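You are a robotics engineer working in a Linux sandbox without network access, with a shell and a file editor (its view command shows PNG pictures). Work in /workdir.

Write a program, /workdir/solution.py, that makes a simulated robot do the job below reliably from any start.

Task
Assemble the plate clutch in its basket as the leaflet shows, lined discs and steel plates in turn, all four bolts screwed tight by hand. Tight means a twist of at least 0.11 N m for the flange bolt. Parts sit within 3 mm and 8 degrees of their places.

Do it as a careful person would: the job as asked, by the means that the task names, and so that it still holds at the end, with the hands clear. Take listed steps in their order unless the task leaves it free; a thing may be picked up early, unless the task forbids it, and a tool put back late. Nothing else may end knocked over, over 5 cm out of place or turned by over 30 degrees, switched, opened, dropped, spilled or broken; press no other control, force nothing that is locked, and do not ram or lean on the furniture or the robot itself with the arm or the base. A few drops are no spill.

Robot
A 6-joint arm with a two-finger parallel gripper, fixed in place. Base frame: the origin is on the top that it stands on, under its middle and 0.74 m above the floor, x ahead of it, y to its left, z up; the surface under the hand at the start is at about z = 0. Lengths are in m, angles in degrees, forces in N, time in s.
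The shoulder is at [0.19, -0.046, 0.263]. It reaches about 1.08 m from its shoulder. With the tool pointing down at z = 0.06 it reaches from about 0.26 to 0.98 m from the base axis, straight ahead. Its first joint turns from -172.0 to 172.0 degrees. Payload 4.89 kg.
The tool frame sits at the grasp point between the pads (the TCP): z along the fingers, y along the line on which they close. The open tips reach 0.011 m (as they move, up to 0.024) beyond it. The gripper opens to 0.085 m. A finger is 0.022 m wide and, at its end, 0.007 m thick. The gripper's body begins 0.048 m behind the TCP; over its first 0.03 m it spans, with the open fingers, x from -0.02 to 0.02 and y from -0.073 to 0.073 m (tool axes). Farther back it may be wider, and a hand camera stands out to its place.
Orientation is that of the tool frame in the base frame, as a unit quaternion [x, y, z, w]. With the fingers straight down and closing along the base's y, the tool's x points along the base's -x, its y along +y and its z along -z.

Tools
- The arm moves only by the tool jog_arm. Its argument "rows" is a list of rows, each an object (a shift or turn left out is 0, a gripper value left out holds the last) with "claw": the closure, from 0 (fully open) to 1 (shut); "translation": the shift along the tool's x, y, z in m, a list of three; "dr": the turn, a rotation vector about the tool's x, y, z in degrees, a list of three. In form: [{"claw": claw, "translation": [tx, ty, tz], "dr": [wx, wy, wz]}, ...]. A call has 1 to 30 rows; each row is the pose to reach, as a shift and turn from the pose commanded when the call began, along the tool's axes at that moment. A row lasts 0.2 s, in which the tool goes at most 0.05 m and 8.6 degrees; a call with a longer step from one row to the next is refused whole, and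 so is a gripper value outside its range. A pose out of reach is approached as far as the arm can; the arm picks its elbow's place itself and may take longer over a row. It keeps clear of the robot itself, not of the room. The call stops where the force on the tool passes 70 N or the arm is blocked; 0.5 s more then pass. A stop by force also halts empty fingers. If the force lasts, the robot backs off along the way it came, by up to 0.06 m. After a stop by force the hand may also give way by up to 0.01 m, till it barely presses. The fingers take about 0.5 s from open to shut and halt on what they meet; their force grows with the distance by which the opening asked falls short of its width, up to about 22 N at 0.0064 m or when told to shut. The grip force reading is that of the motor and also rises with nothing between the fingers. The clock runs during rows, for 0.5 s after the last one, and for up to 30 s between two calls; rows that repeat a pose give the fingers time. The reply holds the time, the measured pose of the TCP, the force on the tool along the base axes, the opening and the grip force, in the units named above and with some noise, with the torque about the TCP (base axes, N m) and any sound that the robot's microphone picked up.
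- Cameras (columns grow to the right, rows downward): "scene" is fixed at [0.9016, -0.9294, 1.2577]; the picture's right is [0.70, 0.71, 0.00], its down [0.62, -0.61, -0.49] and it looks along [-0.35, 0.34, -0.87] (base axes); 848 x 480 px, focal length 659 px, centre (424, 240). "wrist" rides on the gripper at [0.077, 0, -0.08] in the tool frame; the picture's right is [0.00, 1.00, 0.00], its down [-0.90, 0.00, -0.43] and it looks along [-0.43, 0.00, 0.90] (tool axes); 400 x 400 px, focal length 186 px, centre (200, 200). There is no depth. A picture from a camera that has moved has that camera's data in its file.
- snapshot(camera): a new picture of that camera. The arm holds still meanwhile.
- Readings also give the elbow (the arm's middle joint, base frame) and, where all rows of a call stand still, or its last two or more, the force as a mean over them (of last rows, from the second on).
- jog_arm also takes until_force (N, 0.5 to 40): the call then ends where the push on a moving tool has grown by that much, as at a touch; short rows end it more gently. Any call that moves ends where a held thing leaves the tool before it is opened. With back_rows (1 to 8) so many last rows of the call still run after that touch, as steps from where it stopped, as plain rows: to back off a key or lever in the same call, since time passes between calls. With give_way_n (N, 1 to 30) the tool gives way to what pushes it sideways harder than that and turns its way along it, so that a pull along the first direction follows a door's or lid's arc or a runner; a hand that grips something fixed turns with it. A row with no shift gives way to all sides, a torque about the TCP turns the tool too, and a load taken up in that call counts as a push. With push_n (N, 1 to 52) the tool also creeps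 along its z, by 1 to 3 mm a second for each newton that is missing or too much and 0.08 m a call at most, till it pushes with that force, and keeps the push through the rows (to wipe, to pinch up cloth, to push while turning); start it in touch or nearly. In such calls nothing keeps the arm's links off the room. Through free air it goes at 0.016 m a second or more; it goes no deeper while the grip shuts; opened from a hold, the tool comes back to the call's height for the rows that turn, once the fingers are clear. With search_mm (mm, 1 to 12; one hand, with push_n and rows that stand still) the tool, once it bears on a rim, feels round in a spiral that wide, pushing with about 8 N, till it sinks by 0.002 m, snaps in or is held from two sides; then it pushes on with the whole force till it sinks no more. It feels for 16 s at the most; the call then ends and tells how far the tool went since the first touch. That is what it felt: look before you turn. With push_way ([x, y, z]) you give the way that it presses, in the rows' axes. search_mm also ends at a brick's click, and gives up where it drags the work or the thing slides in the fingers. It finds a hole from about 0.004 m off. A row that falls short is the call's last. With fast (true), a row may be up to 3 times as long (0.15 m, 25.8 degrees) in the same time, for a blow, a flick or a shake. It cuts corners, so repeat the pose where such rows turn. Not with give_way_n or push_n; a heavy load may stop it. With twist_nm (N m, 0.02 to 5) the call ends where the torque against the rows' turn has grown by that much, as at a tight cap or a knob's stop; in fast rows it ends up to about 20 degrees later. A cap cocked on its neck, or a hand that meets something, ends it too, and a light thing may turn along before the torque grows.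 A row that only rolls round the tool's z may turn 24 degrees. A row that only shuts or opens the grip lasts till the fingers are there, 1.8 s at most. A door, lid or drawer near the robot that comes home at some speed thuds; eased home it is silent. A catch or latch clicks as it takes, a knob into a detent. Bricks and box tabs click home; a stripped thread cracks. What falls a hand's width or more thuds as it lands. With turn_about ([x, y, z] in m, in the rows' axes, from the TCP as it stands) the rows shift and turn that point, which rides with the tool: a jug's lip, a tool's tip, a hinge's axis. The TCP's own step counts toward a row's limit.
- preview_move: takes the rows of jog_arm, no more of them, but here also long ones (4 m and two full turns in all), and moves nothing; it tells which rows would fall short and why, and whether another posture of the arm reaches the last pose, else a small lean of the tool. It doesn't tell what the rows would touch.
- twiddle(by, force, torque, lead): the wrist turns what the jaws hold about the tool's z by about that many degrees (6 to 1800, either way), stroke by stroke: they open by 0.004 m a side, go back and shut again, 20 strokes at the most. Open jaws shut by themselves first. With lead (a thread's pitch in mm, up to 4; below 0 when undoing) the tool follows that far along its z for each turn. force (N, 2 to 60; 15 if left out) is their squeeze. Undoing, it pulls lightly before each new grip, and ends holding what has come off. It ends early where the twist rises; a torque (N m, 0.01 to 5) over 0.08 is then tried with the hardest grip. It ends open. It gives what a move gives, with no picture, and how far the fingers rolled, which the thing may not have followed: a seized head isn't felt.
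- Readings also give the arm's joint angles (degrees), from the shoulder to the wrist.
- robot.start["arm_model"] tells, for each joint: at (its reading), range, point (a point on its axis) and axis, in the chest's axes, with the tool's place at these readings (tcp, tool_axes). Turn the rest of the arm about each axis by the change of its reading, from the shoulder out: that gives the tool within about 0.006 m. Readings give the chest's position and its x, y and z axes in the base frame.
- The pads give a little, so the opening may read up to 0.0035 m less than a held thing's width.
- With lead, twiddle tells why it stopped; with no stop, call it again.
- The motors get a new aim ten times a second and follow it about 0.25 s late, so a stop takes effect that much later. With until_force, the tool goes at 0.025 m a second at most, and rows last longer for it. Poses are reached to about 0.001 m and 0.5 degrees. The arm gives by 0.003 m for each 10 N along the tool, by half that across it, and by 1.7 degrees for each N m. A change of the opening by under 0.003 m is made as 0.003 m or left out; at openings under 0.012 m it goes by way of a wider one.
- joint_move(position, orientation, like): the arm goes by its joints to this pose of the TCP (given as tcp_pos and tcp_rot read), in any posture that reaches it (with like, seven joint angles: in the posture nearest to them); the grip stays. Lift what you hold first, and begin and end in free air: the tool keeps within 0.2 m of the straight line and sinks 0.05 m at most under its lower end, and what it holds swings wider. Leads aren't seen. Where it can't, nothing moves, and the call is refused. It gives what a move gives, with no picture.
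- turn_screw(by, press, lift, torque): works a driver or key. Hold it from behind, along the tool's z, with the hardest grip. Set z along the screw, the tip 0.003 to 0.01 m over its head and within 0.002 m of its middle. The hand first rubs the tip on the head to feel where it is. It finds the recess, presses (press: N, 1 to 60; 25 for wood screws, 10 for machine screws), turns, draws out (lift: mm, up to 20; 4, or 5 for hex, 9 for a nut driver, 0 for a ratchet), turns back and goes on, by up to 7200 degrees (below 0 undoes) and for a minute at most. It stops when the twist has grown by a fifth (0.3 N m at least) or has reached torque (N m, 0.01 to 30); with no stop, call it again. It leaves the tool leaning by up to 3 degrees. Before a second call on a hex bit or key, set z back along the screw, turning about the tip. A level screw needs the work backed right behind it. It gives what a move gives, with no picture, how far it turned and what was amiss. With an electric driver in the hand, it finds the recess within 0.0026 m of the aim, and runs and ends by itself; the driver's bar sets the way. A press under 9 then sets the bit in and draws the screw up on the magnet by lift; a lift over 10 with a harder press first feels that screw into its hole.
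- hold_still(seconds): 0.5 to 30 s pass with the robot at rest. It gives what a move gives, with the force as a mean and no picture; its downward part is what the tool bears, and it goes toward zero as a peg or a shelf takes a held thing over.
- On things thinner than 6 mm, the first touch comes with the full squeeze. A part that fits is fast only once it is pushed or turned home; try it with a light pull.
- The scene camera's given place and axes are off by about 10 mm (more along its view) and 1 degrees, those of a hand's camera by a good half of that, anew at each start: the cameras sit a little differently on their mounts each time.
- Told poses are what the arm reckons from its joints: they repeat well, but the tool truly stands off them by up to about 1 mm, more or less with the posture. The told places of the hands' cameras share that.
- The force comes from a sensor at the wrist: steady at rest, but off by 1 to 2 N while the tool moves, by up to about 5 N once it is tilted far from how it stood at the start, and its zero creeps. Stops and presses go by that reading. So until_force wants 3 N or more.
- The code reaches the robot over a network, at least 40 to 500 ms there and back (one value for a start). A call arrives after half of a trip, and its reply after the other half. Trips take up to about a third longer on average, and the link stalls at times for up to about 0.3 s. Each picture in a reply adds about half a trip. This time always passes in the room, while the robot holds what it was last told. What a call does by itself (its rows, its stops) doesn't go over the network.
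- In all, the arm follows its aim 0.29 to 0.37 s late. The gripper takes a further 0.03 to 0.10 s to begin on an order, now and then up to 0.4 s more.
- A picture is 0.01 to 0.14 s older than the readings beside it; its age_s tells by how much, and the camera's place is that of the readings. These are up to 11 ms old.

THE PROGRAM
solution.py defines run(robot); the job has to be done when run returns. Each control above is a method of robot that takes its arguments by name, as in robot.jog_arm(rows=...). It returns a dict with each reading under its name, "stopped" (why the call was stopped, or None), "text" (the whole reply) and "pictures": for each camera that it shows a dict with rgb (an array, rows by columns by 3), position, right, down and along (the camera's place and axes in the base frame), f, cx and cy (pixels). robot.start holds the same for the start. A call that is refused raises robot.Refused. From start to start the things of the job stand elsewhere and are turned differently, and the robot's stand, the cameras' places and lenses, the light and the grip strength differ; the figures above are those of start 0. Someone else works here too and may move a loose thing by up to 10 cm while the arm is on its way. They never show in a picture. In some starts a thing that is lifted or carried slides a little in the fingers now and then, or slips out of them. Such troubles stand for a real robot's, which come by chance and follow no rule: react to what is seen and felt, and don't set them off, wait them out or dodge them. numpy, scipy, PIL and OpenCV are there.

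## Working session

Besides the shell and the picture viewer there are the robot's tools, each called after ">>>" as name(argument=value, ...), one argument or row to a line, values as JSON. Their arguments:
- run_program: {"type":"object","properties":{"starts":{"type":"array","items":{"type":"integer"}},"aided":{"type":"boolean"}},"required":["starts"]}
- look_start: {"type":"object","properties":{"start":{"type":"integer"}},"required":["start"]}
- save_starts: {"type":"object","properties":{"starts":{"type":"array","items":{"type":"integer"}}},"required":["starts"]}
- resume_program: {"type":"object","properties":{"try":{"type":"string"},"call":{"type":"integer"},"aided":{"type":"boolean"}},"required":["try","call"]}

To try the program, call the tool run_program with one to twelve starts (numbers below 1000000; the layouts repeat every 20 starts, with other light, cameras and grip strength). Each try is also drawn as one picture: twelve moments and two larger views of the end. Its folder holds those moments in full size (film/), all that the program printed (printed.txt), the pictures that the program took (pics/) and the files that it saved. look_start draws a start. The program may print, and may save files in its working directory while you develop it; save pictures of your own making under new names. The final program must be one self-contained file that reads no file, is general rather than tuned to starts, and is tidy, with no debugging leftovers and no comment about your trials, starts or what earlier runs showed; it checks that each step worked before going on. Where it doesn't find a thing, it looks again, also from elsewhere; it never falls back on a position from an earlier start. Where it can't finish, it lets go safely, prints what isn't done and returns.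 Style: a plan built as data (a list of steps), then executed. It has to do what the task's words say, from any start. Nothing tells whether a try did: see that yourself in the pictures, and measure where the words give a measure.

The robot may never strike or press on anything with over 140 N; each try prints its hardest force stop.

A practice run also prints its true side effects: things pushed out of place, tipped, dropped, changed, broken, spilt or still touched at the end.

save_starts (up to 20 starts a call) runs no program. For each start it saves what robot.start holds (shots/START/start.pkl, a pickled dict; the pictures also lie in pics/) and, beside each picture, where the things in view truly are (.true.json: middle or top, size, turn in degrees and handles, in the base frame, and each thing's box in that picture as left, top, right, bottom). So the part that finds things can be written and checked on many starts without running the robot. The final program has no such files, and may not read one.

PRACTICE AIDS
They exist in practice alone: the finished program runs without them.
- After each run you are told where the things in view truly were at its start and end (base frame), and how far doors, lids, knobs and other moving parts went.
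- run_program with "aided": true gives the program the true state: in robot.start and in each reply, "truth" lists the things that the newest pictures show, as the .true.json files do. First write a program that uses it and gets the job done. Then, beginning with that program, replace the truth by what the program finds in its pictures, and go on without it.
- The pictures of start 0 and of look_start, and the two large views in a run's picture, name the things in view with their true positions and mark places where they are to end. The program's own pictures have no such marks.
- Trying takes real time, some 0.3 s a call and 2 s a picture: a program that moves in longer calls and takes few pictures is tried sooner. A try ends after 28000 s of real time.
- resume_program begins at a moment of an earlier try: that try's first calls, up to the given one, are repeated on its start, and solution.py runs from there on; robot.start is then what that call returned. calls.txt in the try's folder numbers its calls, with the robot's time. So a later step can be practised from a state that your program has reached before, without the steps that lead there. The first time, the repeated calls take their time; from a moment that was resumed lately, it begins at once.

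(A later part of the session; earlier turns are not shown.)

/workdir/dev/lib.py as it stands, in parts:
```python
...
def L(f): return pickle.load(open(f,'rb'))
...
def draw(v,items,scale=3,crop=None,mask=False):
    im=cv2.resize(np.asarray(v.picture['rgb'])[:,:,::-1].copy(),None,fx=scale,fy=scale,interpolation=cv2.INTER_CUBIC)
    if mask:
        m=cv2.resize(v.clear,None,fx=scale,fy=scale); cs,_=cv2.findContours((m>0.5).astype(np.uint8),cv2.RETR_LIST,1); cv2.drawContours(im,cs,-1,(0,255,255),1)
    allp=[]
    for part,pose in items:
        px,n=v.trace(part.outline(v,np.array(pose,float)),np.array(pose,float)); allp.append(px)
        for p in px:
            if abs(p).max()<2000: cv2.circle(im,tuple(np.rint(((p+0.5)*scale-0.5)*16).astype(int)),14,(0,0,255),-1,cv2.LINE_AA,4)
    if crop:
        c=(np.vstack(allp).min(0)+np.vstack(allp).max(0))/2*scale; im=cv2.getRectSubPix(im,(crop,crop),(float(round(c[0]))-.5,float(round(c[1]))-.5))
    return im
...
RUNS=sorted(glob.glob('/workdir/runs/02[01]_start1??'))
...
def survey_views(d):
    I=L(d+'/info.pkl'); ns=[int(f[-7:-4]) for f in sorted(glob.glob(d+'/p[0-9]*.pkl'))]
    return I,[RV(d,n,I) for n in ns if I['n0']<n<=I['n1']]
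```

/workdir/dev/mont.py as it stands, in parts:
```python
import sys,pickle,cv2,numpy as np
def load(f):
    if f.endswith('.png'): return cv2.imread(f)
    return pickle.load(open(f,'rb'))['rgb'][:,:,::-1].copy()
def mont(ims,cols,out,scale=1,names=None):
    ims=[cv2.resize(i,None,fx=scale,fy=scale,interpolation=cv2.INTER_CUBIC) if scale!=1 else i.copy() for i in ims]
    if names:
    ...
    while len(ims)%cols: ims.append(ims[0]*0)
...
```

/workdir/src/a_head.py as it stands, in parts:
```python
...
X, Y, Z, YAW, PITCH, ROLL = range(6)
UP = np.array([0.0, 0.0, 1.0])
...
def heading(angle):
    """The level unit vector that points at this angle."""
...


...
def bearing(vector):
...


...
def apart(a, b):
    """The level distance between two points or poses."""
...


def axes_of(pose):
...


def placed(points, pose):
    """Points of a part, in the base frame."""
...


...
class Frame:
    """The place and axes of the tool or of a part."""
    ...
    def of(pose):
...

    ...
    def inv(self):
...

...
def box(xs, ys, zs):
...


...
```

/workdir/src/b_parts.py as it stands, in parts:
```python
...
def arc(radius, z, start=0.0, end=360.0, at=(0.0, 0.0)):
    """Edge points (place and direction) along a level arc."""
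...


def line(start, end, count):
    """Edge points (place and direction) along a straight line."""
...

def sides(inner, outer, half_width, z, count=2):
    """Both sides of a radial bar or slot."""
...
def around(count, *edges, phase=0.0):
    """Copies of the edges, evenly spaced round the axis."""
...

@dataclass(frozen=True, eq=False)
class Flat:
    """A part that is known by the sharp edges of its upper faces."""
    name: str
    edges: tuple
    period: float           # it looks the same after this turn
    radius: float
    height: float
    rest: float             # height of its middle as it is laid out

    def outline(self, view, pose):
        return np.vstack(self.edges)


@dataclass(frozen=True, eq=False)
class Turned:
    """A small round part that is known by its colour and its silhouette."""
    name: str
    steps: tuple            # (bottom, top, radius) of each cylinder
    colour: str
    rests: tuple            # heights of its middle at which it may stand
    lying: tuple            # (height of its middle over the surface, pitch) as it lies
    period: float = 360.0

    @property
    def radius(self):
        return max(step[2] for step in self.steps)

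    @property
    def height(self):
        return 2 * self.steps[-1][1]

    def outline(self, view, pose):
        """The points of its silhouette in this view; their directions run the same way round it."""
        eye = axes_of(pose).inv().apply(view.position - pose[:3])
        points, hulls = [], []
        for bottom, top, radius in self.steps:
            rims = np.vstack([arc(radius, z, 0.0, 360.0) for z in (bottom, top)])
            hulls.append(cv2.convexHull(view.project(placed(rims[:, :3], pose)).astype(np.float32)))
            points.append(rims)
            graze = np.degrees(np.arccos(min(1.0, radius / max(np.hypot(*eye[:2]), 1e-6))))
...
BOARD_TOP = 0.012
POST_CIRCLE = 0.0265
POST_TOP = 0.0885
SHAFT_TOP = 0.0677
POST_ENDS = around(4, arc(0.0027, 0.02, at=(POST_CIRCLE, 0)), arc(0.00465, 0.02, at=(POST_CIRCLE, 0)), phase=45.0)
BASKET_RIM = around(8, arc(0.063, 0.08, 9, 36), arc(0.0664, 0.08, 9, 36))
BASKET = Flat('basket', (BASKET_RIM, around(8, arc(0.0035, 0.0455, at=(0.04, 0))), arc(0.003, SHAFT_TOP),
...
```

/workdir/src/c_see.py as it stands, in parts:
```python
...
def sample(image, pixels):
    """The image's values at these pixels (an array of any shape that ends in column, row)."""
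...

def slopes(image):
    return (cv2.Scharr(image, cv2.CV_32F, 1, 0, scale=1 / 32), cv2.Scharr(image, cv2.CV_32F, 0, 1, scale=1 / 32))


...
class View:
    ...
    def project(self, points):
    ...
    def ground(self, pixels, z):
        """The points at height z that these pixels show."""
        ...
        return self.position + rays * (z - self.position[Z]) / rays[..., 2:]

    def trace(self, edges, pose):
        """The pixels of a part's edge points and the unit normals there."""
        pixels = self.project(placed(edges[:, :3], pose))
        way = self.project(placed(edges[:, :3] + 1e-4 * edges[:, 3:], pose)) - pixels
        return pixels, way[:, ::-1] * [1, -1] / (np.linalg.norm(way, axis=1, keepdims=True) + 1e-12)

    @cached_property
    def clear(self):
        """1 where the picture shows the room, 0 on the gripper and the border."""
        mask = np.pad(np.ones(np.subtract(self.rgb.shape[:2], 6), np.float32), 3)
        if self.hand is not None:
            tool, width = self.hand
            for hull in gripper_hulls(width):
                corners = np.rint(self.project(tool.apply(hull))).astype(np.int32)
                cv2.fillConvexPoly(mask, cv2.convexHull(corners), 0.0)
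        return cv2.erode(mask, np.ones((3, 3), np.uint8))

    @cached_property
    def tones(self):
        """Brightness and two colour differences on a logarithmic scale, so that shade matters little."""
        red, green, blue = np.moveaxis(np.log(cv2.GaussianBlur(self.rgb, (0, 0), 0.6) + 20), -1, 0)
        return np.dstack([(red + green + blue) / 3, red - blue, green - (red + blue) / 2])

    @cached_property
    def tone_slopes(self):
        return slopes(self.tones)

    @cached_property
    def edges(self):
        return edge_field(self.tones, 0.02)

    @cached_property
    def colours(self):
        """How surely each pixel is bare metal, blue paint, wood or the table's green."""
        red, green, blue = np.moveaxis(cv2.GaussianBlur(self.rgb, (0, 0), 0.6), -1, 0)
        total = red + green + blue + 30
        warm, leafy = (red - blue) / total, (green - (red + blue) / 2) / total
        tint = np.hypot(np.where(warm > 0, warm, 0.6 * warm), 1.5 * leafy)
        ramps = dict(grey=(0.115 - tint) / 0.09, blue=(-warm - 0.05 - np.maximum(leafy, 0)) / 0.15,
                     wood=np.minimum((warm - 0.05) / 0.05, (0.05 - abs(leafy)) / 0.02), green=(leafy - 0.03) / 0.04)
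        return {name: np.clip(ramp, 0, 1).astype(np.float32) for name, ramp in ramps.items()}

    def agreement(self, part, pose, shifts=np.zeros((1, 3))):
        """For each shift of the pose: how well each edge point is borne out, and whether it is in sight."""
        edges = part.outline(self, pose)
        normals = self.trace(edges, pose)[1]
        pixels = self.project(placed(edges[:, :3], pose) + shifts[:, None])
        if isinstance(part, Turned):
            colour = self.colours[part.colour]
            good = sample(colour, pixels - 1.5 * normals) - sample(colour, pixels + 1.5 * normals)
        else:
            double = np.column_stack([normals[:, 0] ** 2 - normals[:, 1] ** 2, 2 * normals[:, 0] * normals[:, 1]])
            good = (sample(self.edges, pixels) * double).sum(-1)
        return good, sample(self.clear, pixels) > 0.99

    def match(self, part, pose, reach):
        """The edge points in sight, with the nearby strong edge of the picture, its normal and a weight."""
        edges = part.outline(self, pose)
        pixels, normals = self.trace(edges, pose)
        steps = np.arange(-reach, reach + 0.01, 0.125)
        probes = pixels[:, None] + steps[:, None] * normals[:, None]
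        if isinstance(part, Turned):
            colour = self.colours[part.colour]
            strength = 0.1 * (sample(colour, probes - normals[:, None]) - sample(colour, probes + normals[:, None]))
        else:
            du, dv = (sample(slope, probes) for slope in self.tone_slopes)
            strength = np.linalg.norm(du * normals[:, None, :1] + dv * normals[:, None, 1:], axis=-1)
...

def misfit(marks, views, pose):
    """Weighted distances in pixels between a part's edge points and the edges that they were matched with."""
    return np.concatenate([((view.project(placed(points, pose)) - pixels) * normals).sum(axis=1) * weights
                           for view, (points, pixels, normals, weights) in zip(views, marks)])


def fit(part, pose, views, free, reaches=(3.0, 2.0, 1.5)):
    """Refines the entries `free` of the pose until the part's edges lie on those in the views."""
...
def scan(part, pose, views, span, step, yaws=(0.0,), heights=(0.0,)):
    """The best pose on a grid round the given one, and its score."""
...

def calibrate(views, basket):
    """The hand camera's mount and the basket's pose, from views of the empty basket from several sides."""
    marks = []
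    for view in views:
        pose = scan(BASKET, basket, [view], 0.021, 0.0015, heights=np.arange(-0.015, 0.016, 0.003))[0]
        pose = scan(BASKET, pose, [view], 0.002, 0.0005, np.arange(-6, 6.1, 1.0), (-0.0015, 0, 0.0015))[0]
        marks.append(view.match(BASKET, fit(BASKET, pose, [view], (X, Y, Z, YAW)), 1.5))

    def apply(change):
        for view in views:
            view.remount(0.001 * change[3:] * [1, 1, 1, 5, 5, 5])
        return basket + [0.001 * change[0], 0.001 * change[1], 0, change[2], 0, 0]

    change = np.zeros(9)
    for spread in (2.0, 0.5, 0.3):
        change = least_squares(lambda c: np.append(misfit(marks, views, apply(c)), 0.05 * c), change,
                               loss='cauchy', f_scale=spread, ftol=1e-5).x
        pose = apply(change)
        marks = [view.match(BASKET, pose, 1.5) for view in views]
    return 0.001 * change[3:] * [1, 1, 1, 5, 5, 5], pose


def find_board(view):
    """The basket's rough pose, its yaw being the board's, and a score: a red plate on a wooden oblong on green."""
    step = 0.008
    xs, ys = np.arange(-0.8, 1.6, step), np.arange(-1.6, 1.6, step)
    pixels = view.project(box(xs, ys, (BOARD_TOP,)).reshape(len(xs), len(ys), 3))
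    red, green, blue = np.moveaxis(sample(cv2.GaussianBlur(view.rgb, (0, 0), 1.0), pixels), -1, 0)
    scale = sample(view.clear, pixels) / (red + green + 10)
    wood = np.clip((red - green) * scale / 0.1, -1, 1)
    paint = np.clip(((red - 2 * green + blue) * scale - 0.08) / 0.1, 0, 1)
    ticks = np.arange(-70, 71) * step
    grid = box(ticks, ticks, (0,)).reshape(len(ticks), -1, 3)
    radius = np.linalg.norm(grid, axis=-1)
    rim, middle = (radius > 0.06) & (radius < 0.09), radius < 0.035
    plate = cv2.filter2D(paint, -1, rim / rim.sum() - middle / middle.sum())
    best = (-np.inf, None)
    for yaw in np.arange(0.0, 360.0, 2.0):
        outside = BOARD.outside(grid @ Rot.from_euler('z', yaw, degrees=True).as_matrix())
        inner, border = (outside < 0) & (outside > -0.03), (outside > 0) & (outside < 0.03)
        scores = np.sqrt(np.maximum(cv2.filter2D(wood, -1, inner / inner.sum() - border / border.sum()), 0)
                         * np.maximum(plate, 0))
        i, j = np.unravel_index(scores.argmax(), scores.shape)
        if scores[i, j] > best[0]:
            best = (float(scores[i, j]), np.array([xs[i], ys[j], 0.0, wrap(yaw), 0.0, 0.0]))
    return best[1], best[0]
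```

```bash
cd /workdir; python3 - <<'E'
s=open('src/b_parts.py').read()
a=s.index("@dataclass(frozen=True, eq=False)\nclass Flat"); b=s.index("POST_CIRCLE = ")
s=s[:a]+'''@dataclass(frozen=True, eq=False)
class Flat:
    """A part that is known by the sharp edges of its upper faces."""
    name: str
    edges: np.ndarray
    period: float           # it looks the same after this turn
    bore: float
    radius: float
    height: float


@dataclass(frozen=True, eq=False)
class Turned:
    """A small round part that is known by its colour and its silhouette."""
    name: str
    steps: tuple            # (bottom, top, radius) of each cylinder
    colour: str
    pitches: tuple          # at which it can rest on a level surface

    @cached_property
    def rims(self):
        angles = np.radians(np.arange(0, 360, 22.5))
        return np.array([[(radius * np.cos(angle), radius * np.sin(angle), z) for z in ends for angle in angles]
                         for *ends, radius in self.steps])

    @property
    def height(self):
        return 2 * self.steps[-1][1]

    @property
    def centroid(self):
        """The middle of its silhouette from the side, along its axis."""
        bottom, top, radius = np.transpose(self.steps)
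        return float(np.average((bottom + top) / 2, weights=(top - bottom) * radius))

    def drop(self, pitch):
        """How far its lowest point lies under its middle."""
        return float(-placed(self.rims, [0, 0, 0, 0, pitch, 0])[..., Z].min())


def solid(x, y, half_x, half_y, top, yaw=0.0, rounding=0.0):
    """An upright block that stands on the table; without length and width, the rounding makes it a cylinder."""
    return np.array([x, y, top, yaw, half_x, half_y, rounding])


def beside(points, solids):
    """How far each point lies beside each solid, in plan (below 0 inside)."""
    x, y, _, yaw, half_x, half_y, rounding = np.transpose(solids)
    dx, dy = points[..., X, None] - x, points[..., Y, None] - y
    cos, sin = np.cos(np.radians(yaw)), np.sin(np.radians(yaw))
    u, v = abs(dx * cos + dy * sin) - half_x, abs(dy * cos - dx * sin) - half_y
    return np.hypot(np.maximum(u, 0), np.maximum(v, 0)) + np.minimum(np.maximum(u, v), 0) - rounding


def gaps(points, solids):
    """How far each point is from the nearest solid (below 0 inside)."""
    level, above = beside(points, solids), points[..., Z, None] - solids[:, Z]
    return (np.hypot(np.maximum(level, 0), np.maximum(above, 0)) + np.minimum(np.maximum(level, above), 0)).min(axis=-1)


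# The board and its fittings, measured from the basket's axis along the board's edges.
BOARD_TOP = 0.012
BOARD = solid(0.078, 0.015, 0.17, 0.43, BOARD_TOP)
STANDS = [(x, y) for x in (-0.01, 0.16) for y in (-0.355, -0.211, 0.211, 0.355) if x < 0 or y < 0.3]
STAND_TOP = 0.024
RIDGE = solid(0.2, 0.035, 0.024, 0.004, 0.02)
LEDGES = [BOARD, solid(0, 0, 0.074, 0.074, 0.022), solid(0.026, 0.11, 0.093, 0.011, 0.027),
          solid(0.2, 0.105, 0.012, 0.012, 0.0265)]
FITTINGS = (LEDGES[1:] + [RIDGE, solid(0, 0, 0, 0, 0.044, rounding=0.074), solid(0, 0, 0, 0, 0.082, rounding=0.067)]
            + [solid(x, -0.11, 0, 0, 0.022, rounding=0.0045) for x in (-0.067, -0.019, 0.029, 0.077)]
            + [solid(*(0.052 * heading(angle))[:2] + stand, 0.014, 0.0055, STAND_TOP, angle)
               for stand in STANDS for angle in (60, 180, 300)])

'''+s[b:]
a=s.index("BASKET_RIM =")
s=s[:a]+'''BASKET = Flat('basket', np.vstack([around(8, arc(0.063, 0.08, 9, 36), arc(0.0664, 0.08, 9, 36)),
                                   around(8, arc(0.0035, 0.0455, at=(0.04, 0))),
                                   arc(0.003, SHAFT_TOP), arc(0.008, SHAFT_TOP)]), 45.0, 0.0, 0.073, 0.082)
WASHER = Flat('centre washer', np.vstack([arc(0.019, 0.0), arc(0.011, 0.0)]), 360.0, 0.011, 0.019, 0.002)
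CENTRE = Flat('splined centre', np.vstack([arc(0.0598, -0.0164), arc(0.039, 0.0057), arc(0.042, 0.0057),
                                           arc(0.0136, -0.0025), POST_ENDS]), 90.0, 0.0, 0.06, 0.04)
DISC = Flat('lined disc', np.vstack([arc(0.0464, 0.0005),
                                     around(8, arc(0.06, 0.0005, 8, 37), sides(0.061, 0.066, 0.006, 0.0005),
                                            line((0.066, -0.005, 0.0005), (0.066, 0.005, 0.0005), 3))]),
            45.0, 0.0464, 0.0665, 0.003)
PLATE = Flat('steel plate', np.vstack([arc(0.0597, 0.0003), around(20, arc(0.0455, 0.0, -3, 3), arc(0.0425, 0.0, 6, 12),
                                                                   sides(0.043, 0.045, 0.0033, 0.0, 1))]),
             18.0, 0.0425, 0.06, 0.002)
COVER = Flat('spring cover', np.vstack([arc(0.0598, -0.001), arc(0.0496, 0.0045), arc(0.0105, 0.014), arc(0.005, 0.014),
                                        around(4, arc(0.0085, 0.0045, at=(POST_CIRCLE, 0)), phase=45.0),
                                        around(4, sides(0.017, 0.044, 0.0013, 0.006, 5))]), 90.0, 0.0, 0.06, 0.029)
PUSH_PIECE = Turned('push piece', ((-0.0175, -0.0055, 0.00275), (-0.0055, -0.0025, 0.009), (-0.0025, 0.0175, 0.005)),
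                    'grey', (0.0, 102.0, 63.0, 180.0))
SPRING = Turned('spring', ((-0.015, 0.015, 0.008),), 'blue', (0.0, 90.0))
BOLT = Turned('flange bolt', ((-0.013, 0.001, 0.003), (0.001, 0.003, 0.009), (0.003, 0.013, 0.007)),
              'grey', (0.0, 102.0, 67.0, 180.0))
SOCKETS = {BOLT: [(x, 0.11, 0.026) for x in (-0.047, 0.001, 0.049, 0.097)], PUSH_PIECE: [(0.2, 0.105, 0.032)]}


'''
open('src/b_parts.py','w').write(s)

s=open('src/c_see.py').read()
a=s.index("    @cached_property\n    def colours"); b=s.index("def misfit")
s=s[:a]+'''    @cached_property
    def colours(self):
        """How surely each pixel is bare metal, blue paint, or the bare board or table."""
        red, green, blue = np.moveaxis(cv2.GaussianBlur(self.rgb, (0, 0), 0.6), -1, 0)
        total = red + green + blue + 30
        warm, leafy = (red - blue) / total, (green - (red + blue) / 2) / total
        tint = np.hypot(np.where(warm > 0, warm, 0.6 * warm), 1.8 * leafy)
        paint = cv2.morphologyEx(np.clip((-warm - 0.04 - np.maximum(leafy, 0)) / 0.15, 0, 1), cv2.MORPH_CLOSE, disc(2))
        wood = np.minimum((warm - 0.05) / 0.05, (0.06 - abs(leafy)) / 0.02)
        return dict(blue=paint, grey=np.clip((0.115 - tint) / 0.08, 0, 1) * (1 - cv2.dilate(paint, disc(3))),
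                    bare=np.clip(np.maximum(wood, (leafy - 0.02) / 0.03), 0, 1))

    @cached_property
    def bulk(self):
        """1 on and next to whatever is too big to be a small part."""
        size = 0.0135 * self.picture['f'] / self.position[Z]
        filled = ((self.colours['bare'] < 0.5) & (self.colours['blue'] < 0.3)).astype(np.uint8)
        return cv2.dilate(cv2.morphologyEx(filled, cv2.MORPH_OPEN, disc(size)), disc(2))

    def shows(self, point):
        return bool(sample(self.clear, self.project(np.reshape(point[:3], (1, 3))))[0] > 0.99)

    def agreement(self, part, pose, shifts):
        """For each shift of the pose: how well each edge point is borne out, and whether it is in sight."""
        normals = self.trace(part.edges, pose)[1]
        pixels = self.project(placed(part.edges[:, :3], pose) + shifts[:, None])
        double = np.column_stack([normals[:, 0] ** 2 - normals[:, 1] ** 2, 2 * normals[:, 0] * normals[:, 1]])
        return (sample(self.edges, pixels) * double).sum(-1), sample(self.clear, pixels) > 0.99

    def match(self, part, pose, reach):
        """The edge points in sight, with the nearby strong edge of the picture, its normal and a weight."""
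        pixels, normals = self.trace(part.edges, pose)
        steps = np.arange(-reach, reach + 0.01, 0.125)
        probes = pixels[:, None] + steps[:, None] * normals[:, None]
        du, dv = (sample(slope, probes) for slope in self.tone_slopes)
        strength = np.linalg.norm(du * normals[:, None, :1] + dv * normals[:, None, 1:], axis=-1)
        strength = cv2.GaussianBlur(strength, (17, 1), 3.0)
        peaks = (strength[:, 1:-1] >= strength[:, :-2]) & (strength[:, 1:-1] > strength[:, 2:])
        best = 1 + np.argmax(peaks * strength[:, 1:-1] * np.exp(-(steps[1:-1] / reach) ** 2), axis=1)
        rows = np.arange(len(pixels))
        keep = peaks.any(axis=1) & (sample(self.clear, probes).min(axis=1) > 0.99)
        weights = strength[rows, best] / np.hypot(strength[rows, best], 0.04)
        return part.edges[keep, :3], probes[rows, best][keep], normals[keep], weights[keep]


def score(part, pose, views, shifts=np.zeros((1, 3))):
    """How well the views bear a flat part out (about 0 not at all, 1 fully), for each shift of the pose."""
    results = [view.agreement(part, pose, shifts) for view in views]
    total = sum((good * seen).sum(axis=1) for good, seen in results)
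    return total / np.maximum(sum(seen.sum(axis=1) for _, seen in results), 0.5 * len(part.edges))


'''+s[b:]
s=s.replace('''def slopes(image):''','''def disc(radius):
    return cv2.getStructuringElement(cv2.MORPH_ELLIPSE, (2 * round(radius) + 1,) * 2)


def slopes(image):''')
s=s.replace("outside = BOARD.outside(grid @ Rot.from_euler('z', yaw, degrees=True).as_matrix())","outside = beside(grid @ Rot.from_euler('z', yaw, degrees=True).as_matrix(), [BOARD])[..., 0]")
s=s.replace('''def calibrate(views''','''class Patch:
    """The pixels of one view round a small part, to be compared with its silhouette."""

    def __init__(self, view, point, colour, hidden):
        self.view = view
        self.scale = view.picture['f'] / ((point[:3] - view.position) @ view.axes[:, 2])
        spread = view.project(point[:3] + box(*[(-0.021, 0.021)] * 3))
        (left, top), (right, bottom) = np.clip([spread.min(axis=0), spread.max(axis=0)], 0, 399).astype(int)
        stride = max(1, round(0.0011 * self.scale))
        rows, columns = (grid.ravel() for grid in np.mgrid[top:bottom + 1:stride, left:right + 1:stride])
        self.pixels = np.column_stack([columns, rows]).astype(np.float32)
        self.colour = view.colours[colour][rows, columns]
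        self.known = (view.clear * (1 - hidden))[rows, columns]

    def outside(self, part, pose, floor):
        """How many pixels each pixel lies outside the silhouette of what stands over the floor."""
        rims = placed(part.rims, pose)
        rims[..., Z] = np.maximum(rims[..., Z], floor)
        corners = self.view.project(rims).astype(np.float32)
        angles = np.radians(bearing(corners[-1, -1] - corners[0, 15]) + np.arange(0, 360, 22.5))
        ways = np.array([np.cos(angles), np.sin(angles)], np.float32)
        along = ways.T @ self.pixels.T
        return np.min([(along - limit[:, None]).max(axis=0) for limit in (corners @ ways).max(axis=1)], axis=0)

    def misfit(self, part, pose, floor):
        drawn = 0.5 - 0.5 * np.tanh(self.outside(part, pose, floor) / 1.2)
        return (drawn - self.colour) * self.known

    def overlap(self, part, pose, floor):
        """What the silhouette and the colour near it have in common, and what they cover together."""
        outside = self.outside(part, pose, floor)
        drawn, near = 0.5 - 0.5 * np.tanh(outside / 1.2), outside < 0.004 * self.scale
        return np.array([np.minimum(drawn, self.colour) @ self.known,
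                         np.maximum(drawn, self.colour * near) @ self.known + 0.25 * drawn @ (1 - self.known)])


def likeness(part, pose, patches, floor):
    """How well the patches bear a small part out (0 not at all, about 0.9 fully)."""
    common, together = sum(patch.overlap(part, pose, floor) for patch in patches)
    return float(common / (together + 5.0))


def fit_silhouette(part, pose, patches, floor, free):
    """Refines the entries `free` of a small part's pose. Returns the pose and what is left unexplained."""
    free, units = list(free), np.array([0.001, 0.001, 0.001, 4.0, 4.0, 4.0])
    stiffness = np.array([0.05, 0.05, 1.0, 0.05, 0.5, 0.05])

    def moved(change):
        result = np.array(pose, float)
        result[free] += change * units[free]
        return result

    def residual(change):
        return np.concatenate([patch.misfit(part, moved(change), floor) for patch in patches] + [change * stiffness[free]])

    def slope(change):
        here = residual(change)
        return np.column_stack([(residual(change + 0.2 * way) - here) / 0.2 for way in np.eye(len(free))])

    result = least_squares(residual, np.zeros(len(free)), slope, ftol=2e-3, max_nfev=10, x_scale=3.0)
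    return moved(result.x), float(result.cost)


def calibrate(views''')
open('src/c_see.py','w').write(s)
E
cat > src/e_bench.py <<'E'
# ---------------------------------------------------------------- what lies where

@dataclass(eq=False)
class Thing:
    """A loose part and where it was last seen."""
    part: object
    pose: np.ndarray

    @property
    def axis(self):
        return axes_of(self.pose).apply(UP)

    @property
    def upright(self):
        return self.axis[Z] > 0.9

    def solids(self):
        part, (x, y, z) = self.part, self.pose[:3]
        if isinstance(part, Turned):
            return [solid(*placed([0, 0, along], self.pose)[:2], 0, 0, z + along * self.axis[Z]
                          + radius * np.hypot(*self.axis[:2]), rounding=radius * (1 if self.upright else 0.9))
                    for *ends, radius in part.steps for along in np.linspace(*ends, 3)]
        if part.bore < 0.02:
            return [solid(x, y, 0, 0, z + part.height / 2, rounding=part.radius)]
        middle, half = (part.radius + part.bore) / 2, (part.radius - part.bore) / 2
        return [solid(*placed(middle * heading(angle) + part.height / 2 * UP, self.pose)[:2], half, 0.012,
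                      placed(middle * heading(angle), self.pose)[Z] + part.height / 2, self.pose[YAW] + angle)
                for angle in range(0, 360, 20)]

    def paint(self, mask, view):
        """Fills the pixels that it covers in this view."""
        def fill(image, points, value):
            corners = np.rint(view.project(placed(points, self.pose))).clip(-3000, 3000).astype(np.int32)
            cv2.fillConvexPoly(image, cv2.convexHull(corners), value)

        own = np.zeros_like(mask)
        if isinstance(self.part, Turned):
            for rims in self.part.rims:
                fill(own, rims, 1)
        else:
            low = -self.part.height / 2
            fill(own, np.vstack([self.part.edges, arc(self.part.radius, low)])[:, :3], 1)
            if self.part.bore:
                fill(own, arc(self.part.bore - 0.001, 0.0)[:, :3], 0)
        mask |= cv2.dilate(own, disc(2))


class Bench:
    """The board with its fittings, the loose parts on and round it, and whatever stands behind it."""

    def __init__(self, basket):
        self.basket, self.things, self.walls = basket, [], []
        self.ledges, self.fittings = self.on_board(LEDGES), self.on_board(FITTINGS)
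        self.assembled = 0.0        # the top of what stands in the basket

    def on_board(self, solids):
        solids = np.array(solids)
        solids[:, :3] = placed(solids[:, :3], self.basket)
        solids[:, YAW] += self.basket[YAW]
        return solids

    def floor(self, point):
        """The height of the surface that a thing at this point rests on."""
        return float(np.max(self.ledges[:, Z] * (beside(point[:3], self.ledges) < 0)))

    def solids(self, near, without=None):
        """Everything within a hand's reach of the point that the gripper has to keep clear of."""
        solids = np.vstack([self.fittings, solid(*self.basket[:2], 0, 0, self.assembled, rounding=0.036), *self.walls]
                           + [thing.solids() for thing in self.things if thing is not without])
        return solids[beside(near[:3], solids) < 0.2]

    def find_walls(self, views):
        """Notes what stands behind the board, as steps that rise backward from where the bare table ends."""
        xs = np.arange(BOARD[X] - BOARD[4] - 0.012, -0.22, -0.003)
        self.walls = []
        for y in np.arange(-0.44, 0.47, 0.02):
            points = placed(box(xs, (y,), (0.0,)), self.basket)
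            bare = np.max([sample(view.colours['bare'] * view.clear, view.project(points)) for view in views], axis=0)
            seen = np.max([sample(view.clear, view.project(points)) for view in views], axis=0) > 0.99
            taken = np.convolve((bare < 0.5) & seen, np.ones(10), 'valid') == 10
            if taken.any():
                self.walls += list(self.on_board([solid(xs[taken.argmax()] - 0.012 * k - 0.05, y, 0.05, 0.01,
                                                        0.008 + 0.02 * k) for k in range(8)]))

    def refresh(self, views, middle=None, radius=np.inf):
        """Replaces what is known within the radius of the middle by what these views show there."""
        middle = placed(BOARD[:3], self.basket) if middle is None else middle

        def within(points):
            return ((np.linalg.norm(points[..., :2] - middle[:2], axis=-1) < radius)
                    & (beside(points[..., :3], self.ledges[:1])[..., 0] < 0.12))

        self.things = [thing for thing in self.things if not within(thing.pose)]
        self.find_flat(views, within)
        self.find_small(views, within)

    def find_flat(self, views, within):
        """Looks for circles, then tries each flat part on them."""
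        ticks = np.arange(-0.6, 0.6, 0.003)
        grid = placed(BOARD[:3] * [1, 1, 0] + box(ticks, ticks, (0.0,)), self.basket)
        grid = grid[within(grid) & (np.linalg.norm(grid[:, :2] - self.basket[:2], axis=1) > 0.05)]
        for radius, parts in ((0.06, (DISC, PLATE, COVER, CENTRE)), (0.019, (WASHER,))):
            circle = Flat('circle', arc(radius, 0.0)[::2], 360.0, 0.0, radius, 0.0)
            for z in (0.0235, 0.015):
                total, count = np.zeros(len(grid)), np.zeros(len(grid))
                for view in views:
                    near = np.flatnonzero(np.linalg.norm(grid[:, :2] - view.position[:2], axis=1) < 0.8 * view.position[Z])
                    under = np.array([*view.position[:2], 0, 0, 0, 0])
                    good, seen = view.agreement(circle, under, grid[near] - under[:3] + z * UP)
                    total[near] += (good * seen).sum(axis=1)
                    count[near] += seen.sum(axis=1)
                peaks = total / np.maximum(count, 0.8 * len(circle.edges))
                for thing in self.things:
                    if isinstance(thing.part, Flat):
                        peaks[np.linalg.norm(grid[:, :2] - thing.pose[:2], axis=1) < max(thing.part.radius, 0.03)] = 0
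                for _ in range(14):
                    if len(peaks) == 0 or peaks.max() < 0.3:
                        break
                    point = grid[peaks.argmax()] + z * UP
                    sureness, part, pose = max(((*self.try_flat(part, point, views), ) for part in parts),
                                               key=lambda found: found[0])
                    if sureness > 0.55:
                        self.things.append(Thing(part, pose))
                    peaks[np.linalg.norm(grid[:, :2] - point[:2], axis=1) < (radius + 0.01 if sureness > 0.55 else 0.012)] = 0

    @staticmethod
    def try_flat(part, point, views):
        """The best fit of a flat part whose outer edge is centred near this point."""
        views = nearest(views, point)
        pose = np.array([*point[:2], point[Z] - (CENTRE.edges[0, Z] if part is CENTRE else 0.0), 0, 0, 0])
        pose = scan(part, pose, views, 0.004, 0.002, np.arange(0, part.period, 3.0 if part is PLATE else 5.0)
                    if part is not WASHER else (0.0,), (-0.003, 0.0, 0.003))[0]
        pose = fit(part, pose, views, (X, Y, Z, YAW), (3.0, 1.5))
        return float(score(part, pose, views)[0]), part, pose

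    def hidden(self, view, colour, without=None):
        """1 where the view cannot tell whether a small part of this colour is there."""
        mask = view.bulk.copy()
        for thing in self.things:
            if isinstance(thing.part, Flat):
                thing.paint(mask, view)
        if colour == 'blue':
            mask[cv2.dilate(view.colours['blue'], disc(1)) > 0.3] = 0
        for thing in self.things:
            if isinstance(thing.part, Turned) and thing is not without:
                thing.paint(mask, view)
        return mask

    def patches(self, views, point, colour, without=None):
        return [Patch(view, point, colour, self.hidden(view, colour, without)) for view in views]

    def find_small(self, views, within):
        """Explains the grey and blue blobs one by one, those seen from straight above first."""
        tried = []
        for colour, parts in (('blue', (SPRING,)), ('grey', (BOLT, PUSH_PIECE))):
            while True:
                blobs = [(view, pixel, view.ground(pixel, 0.022)) for view in views for pixel in self.blobs(view, colour)]
                blobs = [(view, pixel, point) for view, pixel, point in blobs
                         if within(point) and all(apart(point, other) > 0.012 for other in tried)]
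                if not blobs:
                    break
                view, pixel, point = min(blobs, key=lambda blob: apart(blob[2], blob[0].position) / blob[0].position[Z])
                tried.append(point)
                sureness, thing = self.try_small(parts, view, pixel, self.patches(nearest(views, point), point, colour))
                if sureness > 0.5:
                    self.things.append(thing)

    def blobs(self, view, colour):
        mask = ((view.colours[colour] * view.clear > 0.6) & (self.hidden(view, colour) == 0)).astype(np.uint8)
        _, _, boxes, middles = cv2.connectedComponentsWithStats(cv2.morphologyEx(mask, cv2.MORPH_OPEN, disc(1)))
        depths = (view.ground(middles, 0.022) - view.position) @ view.axes[:, 2]
        areas = boxes[:, cv2.CC_STAT_AREA] * (depths / view.picture['f']) ** 2
        return middles[(areas > 7e-5) & (areas < 1.5e-3) & (depths > 0)]

    def try_small(self, parts, view, pixel, patches):
        """The small part and pose that explain the blob at this pixel best, and how well."""
        guesses = []
        for part in parts:
            for pitch in part.pitches:
                floor = self.floor(view.ground(pixel, 0.022))
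                for floor in {floor, min(floor, BOARD_TOP), self.floor(view.ground(pixel, 0.008))}:
                    guesses.append((part, floor, [np.array([0, 0, floor + part.drop(pitch), yaw, pitch, 0]) for yaw
                                                  in (range(0, 360, 20) if 0 < pitch < 180 else (0,))]))
            for socket in placed(np.reshape(SOCKETS.get(part, []), (-1, 3)), self.basket):
                if apart(socket, view.ground(pixel, socket[Z] + 0.008)) < 0.008:
                    guesses.append((part, self.floor(socket), [np.array([0, 0, socket[Z], 0, 0, 0])]))
        results = []
        for part, floor, poses in guesses:
            for pose in poses:
                centroid = placed([0, 0, part.centroid], pose)
                pose[:2] = (view.ground(pixel, centroid[Z]) - centroid)[:2]
            costs = [sum((patch.misfit(part, pose, floor) ** 2).sum() for patch in patches) for pose in poses]
            results.append((min(costs), part, floor, poses[np.argmin(costs)]))
        results = [(*fit_silhouette(part, pose, patches, floor, freedoms(pose)), part, floor)
                   for _, part, floor, pose in sorted(results, key=lambda result: result[0])[:5]]
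        pose, _, part, floor = min(results, key=lambda result: result[1])
        return likeness(part, pose, patches, floor), Thing(part, pose)


def freedoms(pose):
    """What is left open about a small part's pose: one that stands has only its place."""
    return (X, Y, Z, YAW, PITCH) if 20 < pose[PITCH] < 160 else (X, Y)


def nearest(views, point):
    """The three views that show the point best."""
    return sorted(views, key=lambda view: (not view.shows(point), np.linalg.norm(view.position - point[:3])
                                           + apart(view.position, point)))[:3]


E
python3 - <<'E'
s=open('/workdir/dev/lib.py').read()
s=s.replace("px,n=v.trace(part.outline(v,np.array(pose,float)),np.array(pose,float)); allp.append(px)","px=v.project(placed(part.edges[:,:3] if isinstance(part,Flat) else part.rims.reshape(-1,3),np.array(pose,float))); allp.append(px)")
open('/workdir/dev/lib.py','w').write(s)
E
cat > dev/t3.py <<'E'
from lib import *
import time
NM={'centre washer':WASHER,'splined centre':CENTRE,'lined disc':DISC,'toothed steel plate':PLATE,'spring cover':COVER,'push piece':PUSH_PIECE,'blue spring':SPRING,'flange bolt':BOLT}
def alltruth(d,nmax):
    T=[]
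    for f in sorted(glob.glob(d+'/p[0-9]*.pkl')):
        if int(f[-7:-4])<=nmax:
            T+=[t for t in L(f)['truth'] if t['name'] in NM and all(apart(t['centre'],u['centre'])>0.004 for u in T)]
    return T
if __name__=='__main__':
  for d in [RUNS[int(a)] for a in sys.argv[1:]] or RUNS:
    I,vs=survey_views(d); b=Bench(I['basket']); t=time.time()
    o=b.find_small; b.find_small=lambda *a:None; b.refresh(vs); t1=time.time()-t; b.find_flat=lambda *a:None; fl=b.things; b.find_flat=lambda *a:b.things.extend(fl); b.find_small=o; b.refresh(vs); t2=time.time()-t-t1
    T=alltruth(d,I['n1']); out=[]; err=[]
    for th in b.things:
        u=min(T,key=lambda u:apart(u['centre'],th.pose)); e=(th.pose[:3]-u['centre'])*1000
        if np.linalg.norm(e)>10: out.append(f'EXTRA {th.part.name} {(Frame.of(b.basket).inv().apply(th.pose[:3])*1000).round()} {th.pose[3:5].round()}')
        elif NM[u['name']] is not th.part or abs(th.pose[PITCH]-u['tilt'])>10 or abs(e).max()>2: out.append(f'BAD {u["name"]} t{u["tilt"]} as {th.part.name} {e.round(1)} {th.pose[3:5].round()}')
        else: err.append(e)
    out+=[f'MISS {u["name"]} {u["centre"]}' for u in T if all(apart(u['centre'],th.pose)>0.01 for th in b.things)]
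    print(d[-3:],len(b.things),'t %.1f %.1f'%(t1,t2),np.mean(err,0).round(1),np.std(err,0).round(1),*out,sep=' | ')
E
python3 dev/t3.py
```

```text
117 | 29 | t 14.9 15.7 | [-0.8 -0.3 -0.6] | [0.2 0.3 0.6] | BAD splined centre t0 as splined centre [-0.7 -0.8  2.1] [86.  0.] | BAD lined disc t0 as lined disc [-0.7 -0.2 -2.1] [0. 0.] | EXTRA flange bolt [ 49. 110.  26.] [0. 0.] | EXTRA flange bolt [  1. 110.  26.] [0. 0.] | EXTRA flange bolt [-48. 110.  25.] [0. 0.] | EXTRA flange bolt [ 290. -101.   10.] [263. 105.] | EXTRA flange bolt [289. 313.   9.] [300. 105.] | EXTRA push piece [292. 340.  10.] [104.  54.] | EXTRA flange bolt [295. 160.  11.] [193. 104.] | EXTRA flange bolt [291.  48.   9.] [259.  97.] | EXTRA flange bolt [291. 183.  10.] [100. 113.] | EXTRA push piece [-152.   42.    9.] [266.  96.] | EXTRA push piece [-149.   77.    8.] [263.  96.] | EXTRA flange bolt [268. 513.   8.] [ 6. 72.] | EXTRA push piece [187. 518.  11.] [11. 54.] | EXTRA flange bolt [ 85. 511.   8.] [175.  65.] | EXTRA push piece [-158.  -53.    9.] [ 85. 104.] | MISS lined disc [0.237, -0.626, 0.026] | MISS lined disc [0.237, -0.77, 0.026]
100 | 31 | t 13.8 15.5 | [ 1.  -0.9 -0.6] | [0.5 0.4 0.6] | BAD toothed steel plate t0 as steel plate [ 0.8 -0.6 -2.9] [-0.  0.] | BAD splined centre t0 as splined centre [ 1.2 -1.   2.6] [0. 0.] | BAD lined disc t0 as lined disc [ 1.  -1.1 -2.3] [-0.  0.] | EXTRA flange bolt [ 49. 110.  26.] [0. 0.] | EXTRA flange bolt [  1. 110.  26.] [0. 0.] | EXTRA flange bolt [ 161. -152.   25.] [  0. 180.] | EXTRA flange bolt [-47. 110.  26.] [0. 0.] | EXTRA push piece [292. 329.  10.] [82. 67.] | EXTRA flange bolt [295. 353.   8.] [-3. 71.] | EXTRA push piece [294.  42.   9.] [ 45. 106.] | EXTRA flange bolt [ 116. -174.   21.] [71. 97.] | EXTRA flange bolt [293.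 183.  11.] [104. 115.] | EXTRA push piece [-131.   51.   12.] [278.  74.] | EXTRA push piece [-140.  -88.    9.] [ 85. 103.] | EXTRA flange bolt [-141.  -62.    8.] [61. 70.] | EXTRA flange bolt [-133.   20.    9.] [106. 104.] | EXTRA push piece [-143. -183.   10.] [104. 107.] | EXTRA flange bolt [ 68. 515.   9.] [28. 96.] | EXTRA push piece [281. 513.   8.] [172. 101.] | EXTRA push piece [192. 521.  12.] [14. 61.] | MISS lined disc [0.337, -0.72, 0.026] | MISS lined disc [0.507, -0.576, 0.026]
101 | 42 | t 18.7 20.6 | [ 0.4 -0.5 -0.6] | [0.3 0.3 0.9] | EXTRA spring [ -84. -547.   15.] [0. 0.] | EXTRA flange bolt [ 49. 110.  26.] [0. 0.] | EXTRA flange bolt [  1. 110.  26.] [0. 0.] | BAD push piece t0 as flange bolt [ 0.6 -1.1 -5. ] [0. 0.] | EXTRA flange bolt [  35. -173.   22.] [117. 100.] | EXTRA push piece [294.  62.   7.] [306.  98.] | EXTRA flange bolt [300. 330.   8.] [126.  61.] | EXTRA flange bolt [295. 350.   9.] [200. 109.] | EXTRA push piece [299. 155.  10.] [167. 111.] | EXTRA push piece [289.   5.  17.] [  0. 180.] | EXTRA flange bolt [-86. 122.  21.] [260. 110.] | EXTRA push piece [293. 198.  10.] [299.  58.] | EXTRA flange bolt [293.  39.   9.] [311. 103.] | EXTRA flange bolt [ 301. -455.    8.] [311.  58.] | EXTRA push piece [ 299. -138.   10.] [164. 104.] | EXTRA push piece [-154.  -69.   11.] [89. 99.] | EXTRA push piece [-158.   69.    9.] [94. 93.] | EXTRA flange bolt [-158.  104.    9.] [251. 102.] | EXTRA flange bolt [-153.  -41.   13.] [0. 0.] | EXTRA push piece [-147. -170.   15.] [89. 78.] | EXTRA push piece [-157.   38.   11.] [66. 65.] | EXTRA flange bolt [ 286. -501.   11.] [ 68. 116.] | EXTRA push piece [295. -99.   7.] [123. 100.] | EXTRA push piece [192. 523.  11.] [13. 55.] | EXTRA push piece [-181. -169.   15.] [300.  62.] | EXTRA push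 piece [ 84. 514.  10.] [342.  94.] | EXTRA push piece [-186. -221.   11.] [106.  98.] | EXTRA push piece [-145. -234.   11.] [ 92. 101.] | EXTRA push piece [-149. -265.   17.] [  0. 180.] | MISS lined disc [0.287, -0.626, 0.026] | MISS lined disc [0.287, -0.77, 0.026]
102 | 41 | t 17.3 17.3 | [ 1.1  0.5 -0.3] | [0.3 0.3 0.8] | EXTRA flange bolt [  2. 110.  26.] [0. 0.] | BAD push piece t0 as flange bolt [ 1.1  0.7 -5. ] [0. 0.] | EXTRA flange bolt [-46. 110.  26.] [0. 0.] | EXTRA push piece [289. -82.   7.] [272. 101.] | EXTRA push piece [289. 327.  11.] [101.  74.] | EXTRA push piece [290.  65.   7.] [280. 120.] | EXTRA flange bolt [ 288. -141.   10.] [ 50. 114.] | EXTRA flange bolt [102.  37.  21.] [174. 105.] | EXTRA flange bolt [289. 348.  13.] [0. 0.] | EXTRA push piece [290. 207.   7.] [95. 99.] | EXTRA push piece [-137.   66.   13.] [269.  81.] | EXTRA push piece [-138.  101.    8.] [266. 106.] | EXTRA push piece [-143.   32.    9.] [93. 99.] | EXTRA flange bolt [ 288. -445.   13.] [0. 0.] | EXTRA push piece [-152.  -74.   13.] [71. 82.] | EXTRA flange bolt [-155.  -46.    8.] [39. 61.] | EXTRA flange bolt [287. 475.   8.] [87. 59.] | EXTRA push piece [-175. -251.   12.] [261.  62.] | EXTRA push piece [-175. -269.    8.] [192.  98.] | EXTRA push piece [-170. -220.    9.] [232.  97.] | EXTRA push piece [-167. -185.   12.] [243.  67.] | EXTRA flange bolt [-166. -164.    9.] [ 67. 103.] | EXTRA push piece [181. 520.  11.] [11. 55.] | EXTRA push piece [156. 522.  11.] [57. 60.] | EXTRA flange bolt [ 78. 515.   8.] [179.  62.] | EXTRA push piece [-195. -170.   15.] [299.  63.] | EXTRA push piece [-206. -223.   12.] [270.  70.] | EXTRA push piece [-227. -264.   11.] [325.  61.] | MISS lined disc [0.287, -0.626, 0.026] | MISS lined disc [0.287, -0.77, 0.026]
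103 | 40 | t 17.2 26.0 | [-0.6 -0.6 -0.4] | [0.5 0.6 0.4] | BAD splined centre t0 as splined centre [-0.6 -1.3  2.6] [-1.  0.] | BAD lined disc t0 as lined disc [-1.7 -0.9 -3.3] [0. 0.] | EXTRA flange bolt [ 47. 110.  26.] [0. 0.] | EXTRA flange bolt [ -1. 111.  26.] [0. 0.] | EXTRA flange bolt [  36. -173.   23.] [114. 100.] | EXTRA push piece [293. 315.  12.] [225.  70.] | EXTRA push piece [289. 337.   8.] [ 77. 108.] | EXTRA flange bolt [290.  51.  10.] [  5. 125.] | EXTRA flange bolt [ 289. -142.   13.] [0. 0.] | EXTRA flange bolt [288.   7.  13.] [0. 0.] | EXTRA push piece [290. 190.   7.] [261.  99.] | EXTRA push piece [291. 158.  11.] [ 34. 117.] | EXTRA flange bolt [287. 214.   8.] [75. 61.] | EXTRA flange bolt [295.  31.   9.] [170. 102.] | EXTRA flange bolt [-132.  129.    7.] [42. 66.] | EXTRA flange bolt [ 295. -450.    8.] [304.  60.] | EXTRA flange bolt [286. 465.   9.] [70. 99.] | EXTRA push piece [-140. -232.   11.] [ 87. 105.] | EXTRA push piece [-147. -165.   13.] [65. 69.] | EXTRA push piece [-157.  -63.   14.] [83. 76.] | EXTRA push piece [-170.   71.   14.] [91. 78.] | EXTRA flange bolt [-177.   96.    8.] [91. 66.] | EXTRA flange bolt [-174.   46.    9.] [279. 105.] | EXTRA push piece [-180. -166.   15.] [301.  65.] | EXTRA push piece [-176. -216.   14.] [283.  67.] | EXTRA push piece [191. 523.  12.] [ 5. 63.] | EXTRA push piece [ 91. 511.  12.] [181.  73.] | EXTRA push piece [-147. -265.   11.] [ 24. 104.] | MISS lined disc [0.287, -0.626, 0.026] | MISS lined disc [0.287, -0.77, 0.026]
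108 | 36 | t 15.3 20.2 | [-0.6  0.6 -0.3] | [0.4 0.4 0.4] | BAD splined centre t0 as splined centre [-1.1  0.4  2.6] [0. 0.] | BAD lined disc t0 as lined disc [-1.1 -0.1 -4. ] [-0.  0.] | EXTRA flange bolt [ 49. 111.  26.] [0. 0.] | EXTRA flange bolt [-20. 136.  21.] [289.  96.] | EXTRA push piece [290. 333.  11.] [245.  62.] | EXTRA push piece [289.  50.   8.] [279.  99.] | EXTRA flange bolt [293. -97.   9.] [350. 110.] | EXTRA flange bolt [288. 347.  13.] [0. 0.] | EXTRA push piece [288. 157.  17.] [  0. 180.] | BAD flange bolt t100 as flange bolt [-1.   2.1 -0.6] [ 76. 101.] | EXTRA flange bolt [-86. 113.  22.] [274. 103.] | EXTRA flange bolt [294. 185.   8.] [143.  57.] | EXTRA push piece [288. 211.  12.] [114.  55.] | EXTRA push piece [-143.  -91.   10.] [ 87. 101.] | EXTRA flange bolt [-140.  -59.   13.] [0. 0.] | EXTRA push piece [-143.   49.   11.] [ 98. 103.] | EXTRA push piece [-146.   85.    9.] [272. 103.] | EXTRA push piece [ 298. -459.    8.] [103. 119.] | EXTRA push piece [-172. -188.   12.] [301.  61.] | EXTRA push piece [271. 514.  10.] [325.  62.] | EXTRA push piece [182. 527.  11.] [15. 54.] | EXTRA push piece [163. 516.   9.] [ -7. 103.] | EXTRA push piece [-140. -209.   12.] [264.  61.] | EXTRA push piece [-141. -179.    9.] [247.  98.] | EXTRA push piece [-140. -266.   12.] [260.  64.] | EXTRA push piece [-137. -235.   17.] [0. 0.] | MISS lined disc [0.337, -0.626, 0.026] | MISS lined disc [0.337, -0.77, 0.026] | MISS lined disc [0.507, -0.626, 0.026]
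110 | 32 | t 16.7 15.0 | [-0.1 -0.4 -0.7] | [0.3 0.3 0.7] | BAD splined centre t0 as splined centre [ 0.1 -1.1  2.8] [1. 0.] | EXTRA flange bolt [  3. 142.  21.] [215. 109.] | EXTRA push piece [290.  54.   8.] [101.  92.] | EXTRA flange bolt [-85. 124.  22.] [ 63. 108.] | EXTRA push piece [290. 193.   6.] [ 97. 110.] | EXTRA push piece [285. 446.  10.] [97. 63.] | EXTRA flange bolt [-146. -229.   10.] [31. 93.] | EXTRA push piece [-146. -166.   17.] [0. 0.] | EXTRA push piece [-158.  -63.   11.] [79. 69.] | EXTRA push piece [-169.   76.   11.] [89. 79.] | EXTRA flange bolt [-172.   47.    7.] [322.  72.] | EXTRA push piece [-175. -221.   13.] [283.  69.] | EXTRA push piece [-180. -169.   12.] [298.  64.] | EXTRA push piece [176. 517.  11.] [-1. 55.] | EXTRA push piece [267. 514.   8.] [174. 103.] | EXTRA push piece [-145. -265.   11.] [223.  68.] | EXTRA push piece [ 83. 510.  11.] [180.  72.] | MISS lined disc [0.287, -0.77, 0.026]
112 | 27 | t 15.1 21.9 | [ 0.8 -0.  -0.2] | [0.4 0.4 0.2] | BAD toothed steel plate t0 as steel plate [ 0.7  0.4 -2.2] [-0.  0.] | BAD splined centre t0 as splined centre [ 0.8 -0.7  2.2] [-0.  0.] | BAD lined disc t0 as lined disc [ 0.4 -0.5 -2.8] [-0.  0.] | EXTRA flange bolt [ 49. 110.  26.] [0. 0.] | EXTRA flange bolt [  1. 110.  26.] [0. 0.] | EXTRA flange bolt [-47. 110.  26.] [0. 0.] | EXTRA push piece [287. 322.   8.] [91. 88.] | EXTRA push piece [288. 185.   9.] [105.  67.] | EXTRA flange bolt [287. 461.   9.] [69. 99.] | EXTRA push piece [-163.   95.    9.] [263. 102.] | EXTRA push piece [-163.   59.    8.] [101.  97.] | EXTRA push piece [-156.  -42.   12.] [78. 75.] | EXTRA push piece [-162.  -64.   12.] [340.  69.] | EXTRA push piece [-161.  -12.   11.] [339.  59.] | EXTRA push piece [187. 515.  11.] [216.  62.] | EXTRA push piece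 [-188. -144.   13.] [288.  61.] | EXTRA push piece [-152. -242.   18.] [0. 0.] | MISS lined disc [0.287, -0.626, 0.026] | MISS lined disc [0.287, -0.77, 0.026] | MISS lined disc [0.457, -0.626, 0.026]
116 | 35 | t 16.8 25.2 | [ 0.  -0.1 -0.6] | [0.3 0.3 0.9] | BAD lined disc t0 as lined disc [ 0.1 -0.4 -2.5] [-0.  0.] | EXTRA flange bolt [ 50. 110.  26.] [0. 0.] | EXTRA flange bolt [  2. 110.  26.] [0. 0.] | EXTRA flange bolt [ 289. -107.    9.] [ 53. 112.] | EXTRA push piece [290. 325.   9.] [86. 97.] | EXTRA flange bolt [290.  42.   8.] [ 33. 122.] | EXTRA push piece [297. 154.  11.] [184.  63.] | EXTRA push piece [ 290. -231.    8.] [264. 103.] | EXTRA flange bolt [292. 181.   9.] [123.  46.] | EXTRA push piece [-121.  160.   10.] [ 62. 106.] | EXTRA push piece [-131.  114.   11.] [80. 80.] | EXTRA push piece [-139.  -16.   12.] [74. 75.] | EXTRA push piece [-177. -111.   14.] [288.  61.] | EXTRA push piece [-153. -202.   11.] [ 86. 107.] | EXTRA flange bolt [-140.  -39.   13.] [0. 0.] | EXTRA push piece [-177. -212.   10.] [135. 107.] | EXTRA push piece [ 69. 517.   8.] [157. 130.] | EXTRA push piece [187. 523.  11.] [10. 55.] | EXTRA flange bolt [160. 522.   8.] [141.  68.] | EXTRA push piece [-144. -115.   12.] [93. 98.] | EXTRA push piece [-151. -156.   13.] [108.  70.] | EXTRA flange bolt [-177. -153.   10.] [144. 101.] | MISS lined disc [0.337, -0.576, 0.026] | MISS lined disc [0.337, -0.72, 0.026]
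119 | 33 | t 12.4 12.8 | [ 0.6  0.6 -0.5] | [0.2 0.3 0.6] | BAD splined centre t0 as splined centre [ 0.5 -0.2  2.6] [0. 0.] | BAD lined disc t0 as lined disc [ 0.   0.2 -2.2] [0. 0.] | EXTRA flange bolt [  1. 111.  26.] [0. 0.] | EXTRA flange bolt [ 49. 110.  26.] [0. 0.] | BAD push piece t0 as flange bolt [-0.2  0.1 -5. ] [0. 0.] | EXTRA flange bolt [-47. 110.  25.] [0. 0.] | EXTRA push piece [288. 329.  10.] [99. 76.] | EXTRA push piece [289.  44.   9.] [104.  65.] | EXTRA push piece [289. 181.   9.] [91. 98.] | EXTRA flange bolt [293. -17.   9.] [253. 111.] | EXTRA push piece [-128.   27.   13.] [267.  80.] | EXTRA push piece [-123.   56.   10.] [265.  61.] | EXTRA flange bolt [ 289. -441.    8.] [275.  60.] | EXTRA push piece [-157. -112.   11.] [ 83. 108.] | EXTRA flange bolt [-151.  -84.   10.] [122. 101.] | EXTRA flange bolt [-133.    2.    8.] [248.  66.] | EXTRA push piece [285. 485.  10.] [99. 55.] | EXTRA push piece [ 291. -106.    8.] [106.  89.] | EXTRA push piece [181. 521.  11.] [ 9. 55.] | EXTRA push piece [-176. -205.   10.] [ 84. 107.] | EXTRA flange bolt [ 77. 514.   8.] [175.  62.] | EXTRA push piece [-206. -198.   14.] [295.  65.] | MISS lined disc [0.237, -0.626, 0.026] | MISS lined disc [0.237, -0.77, 0.026]
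```

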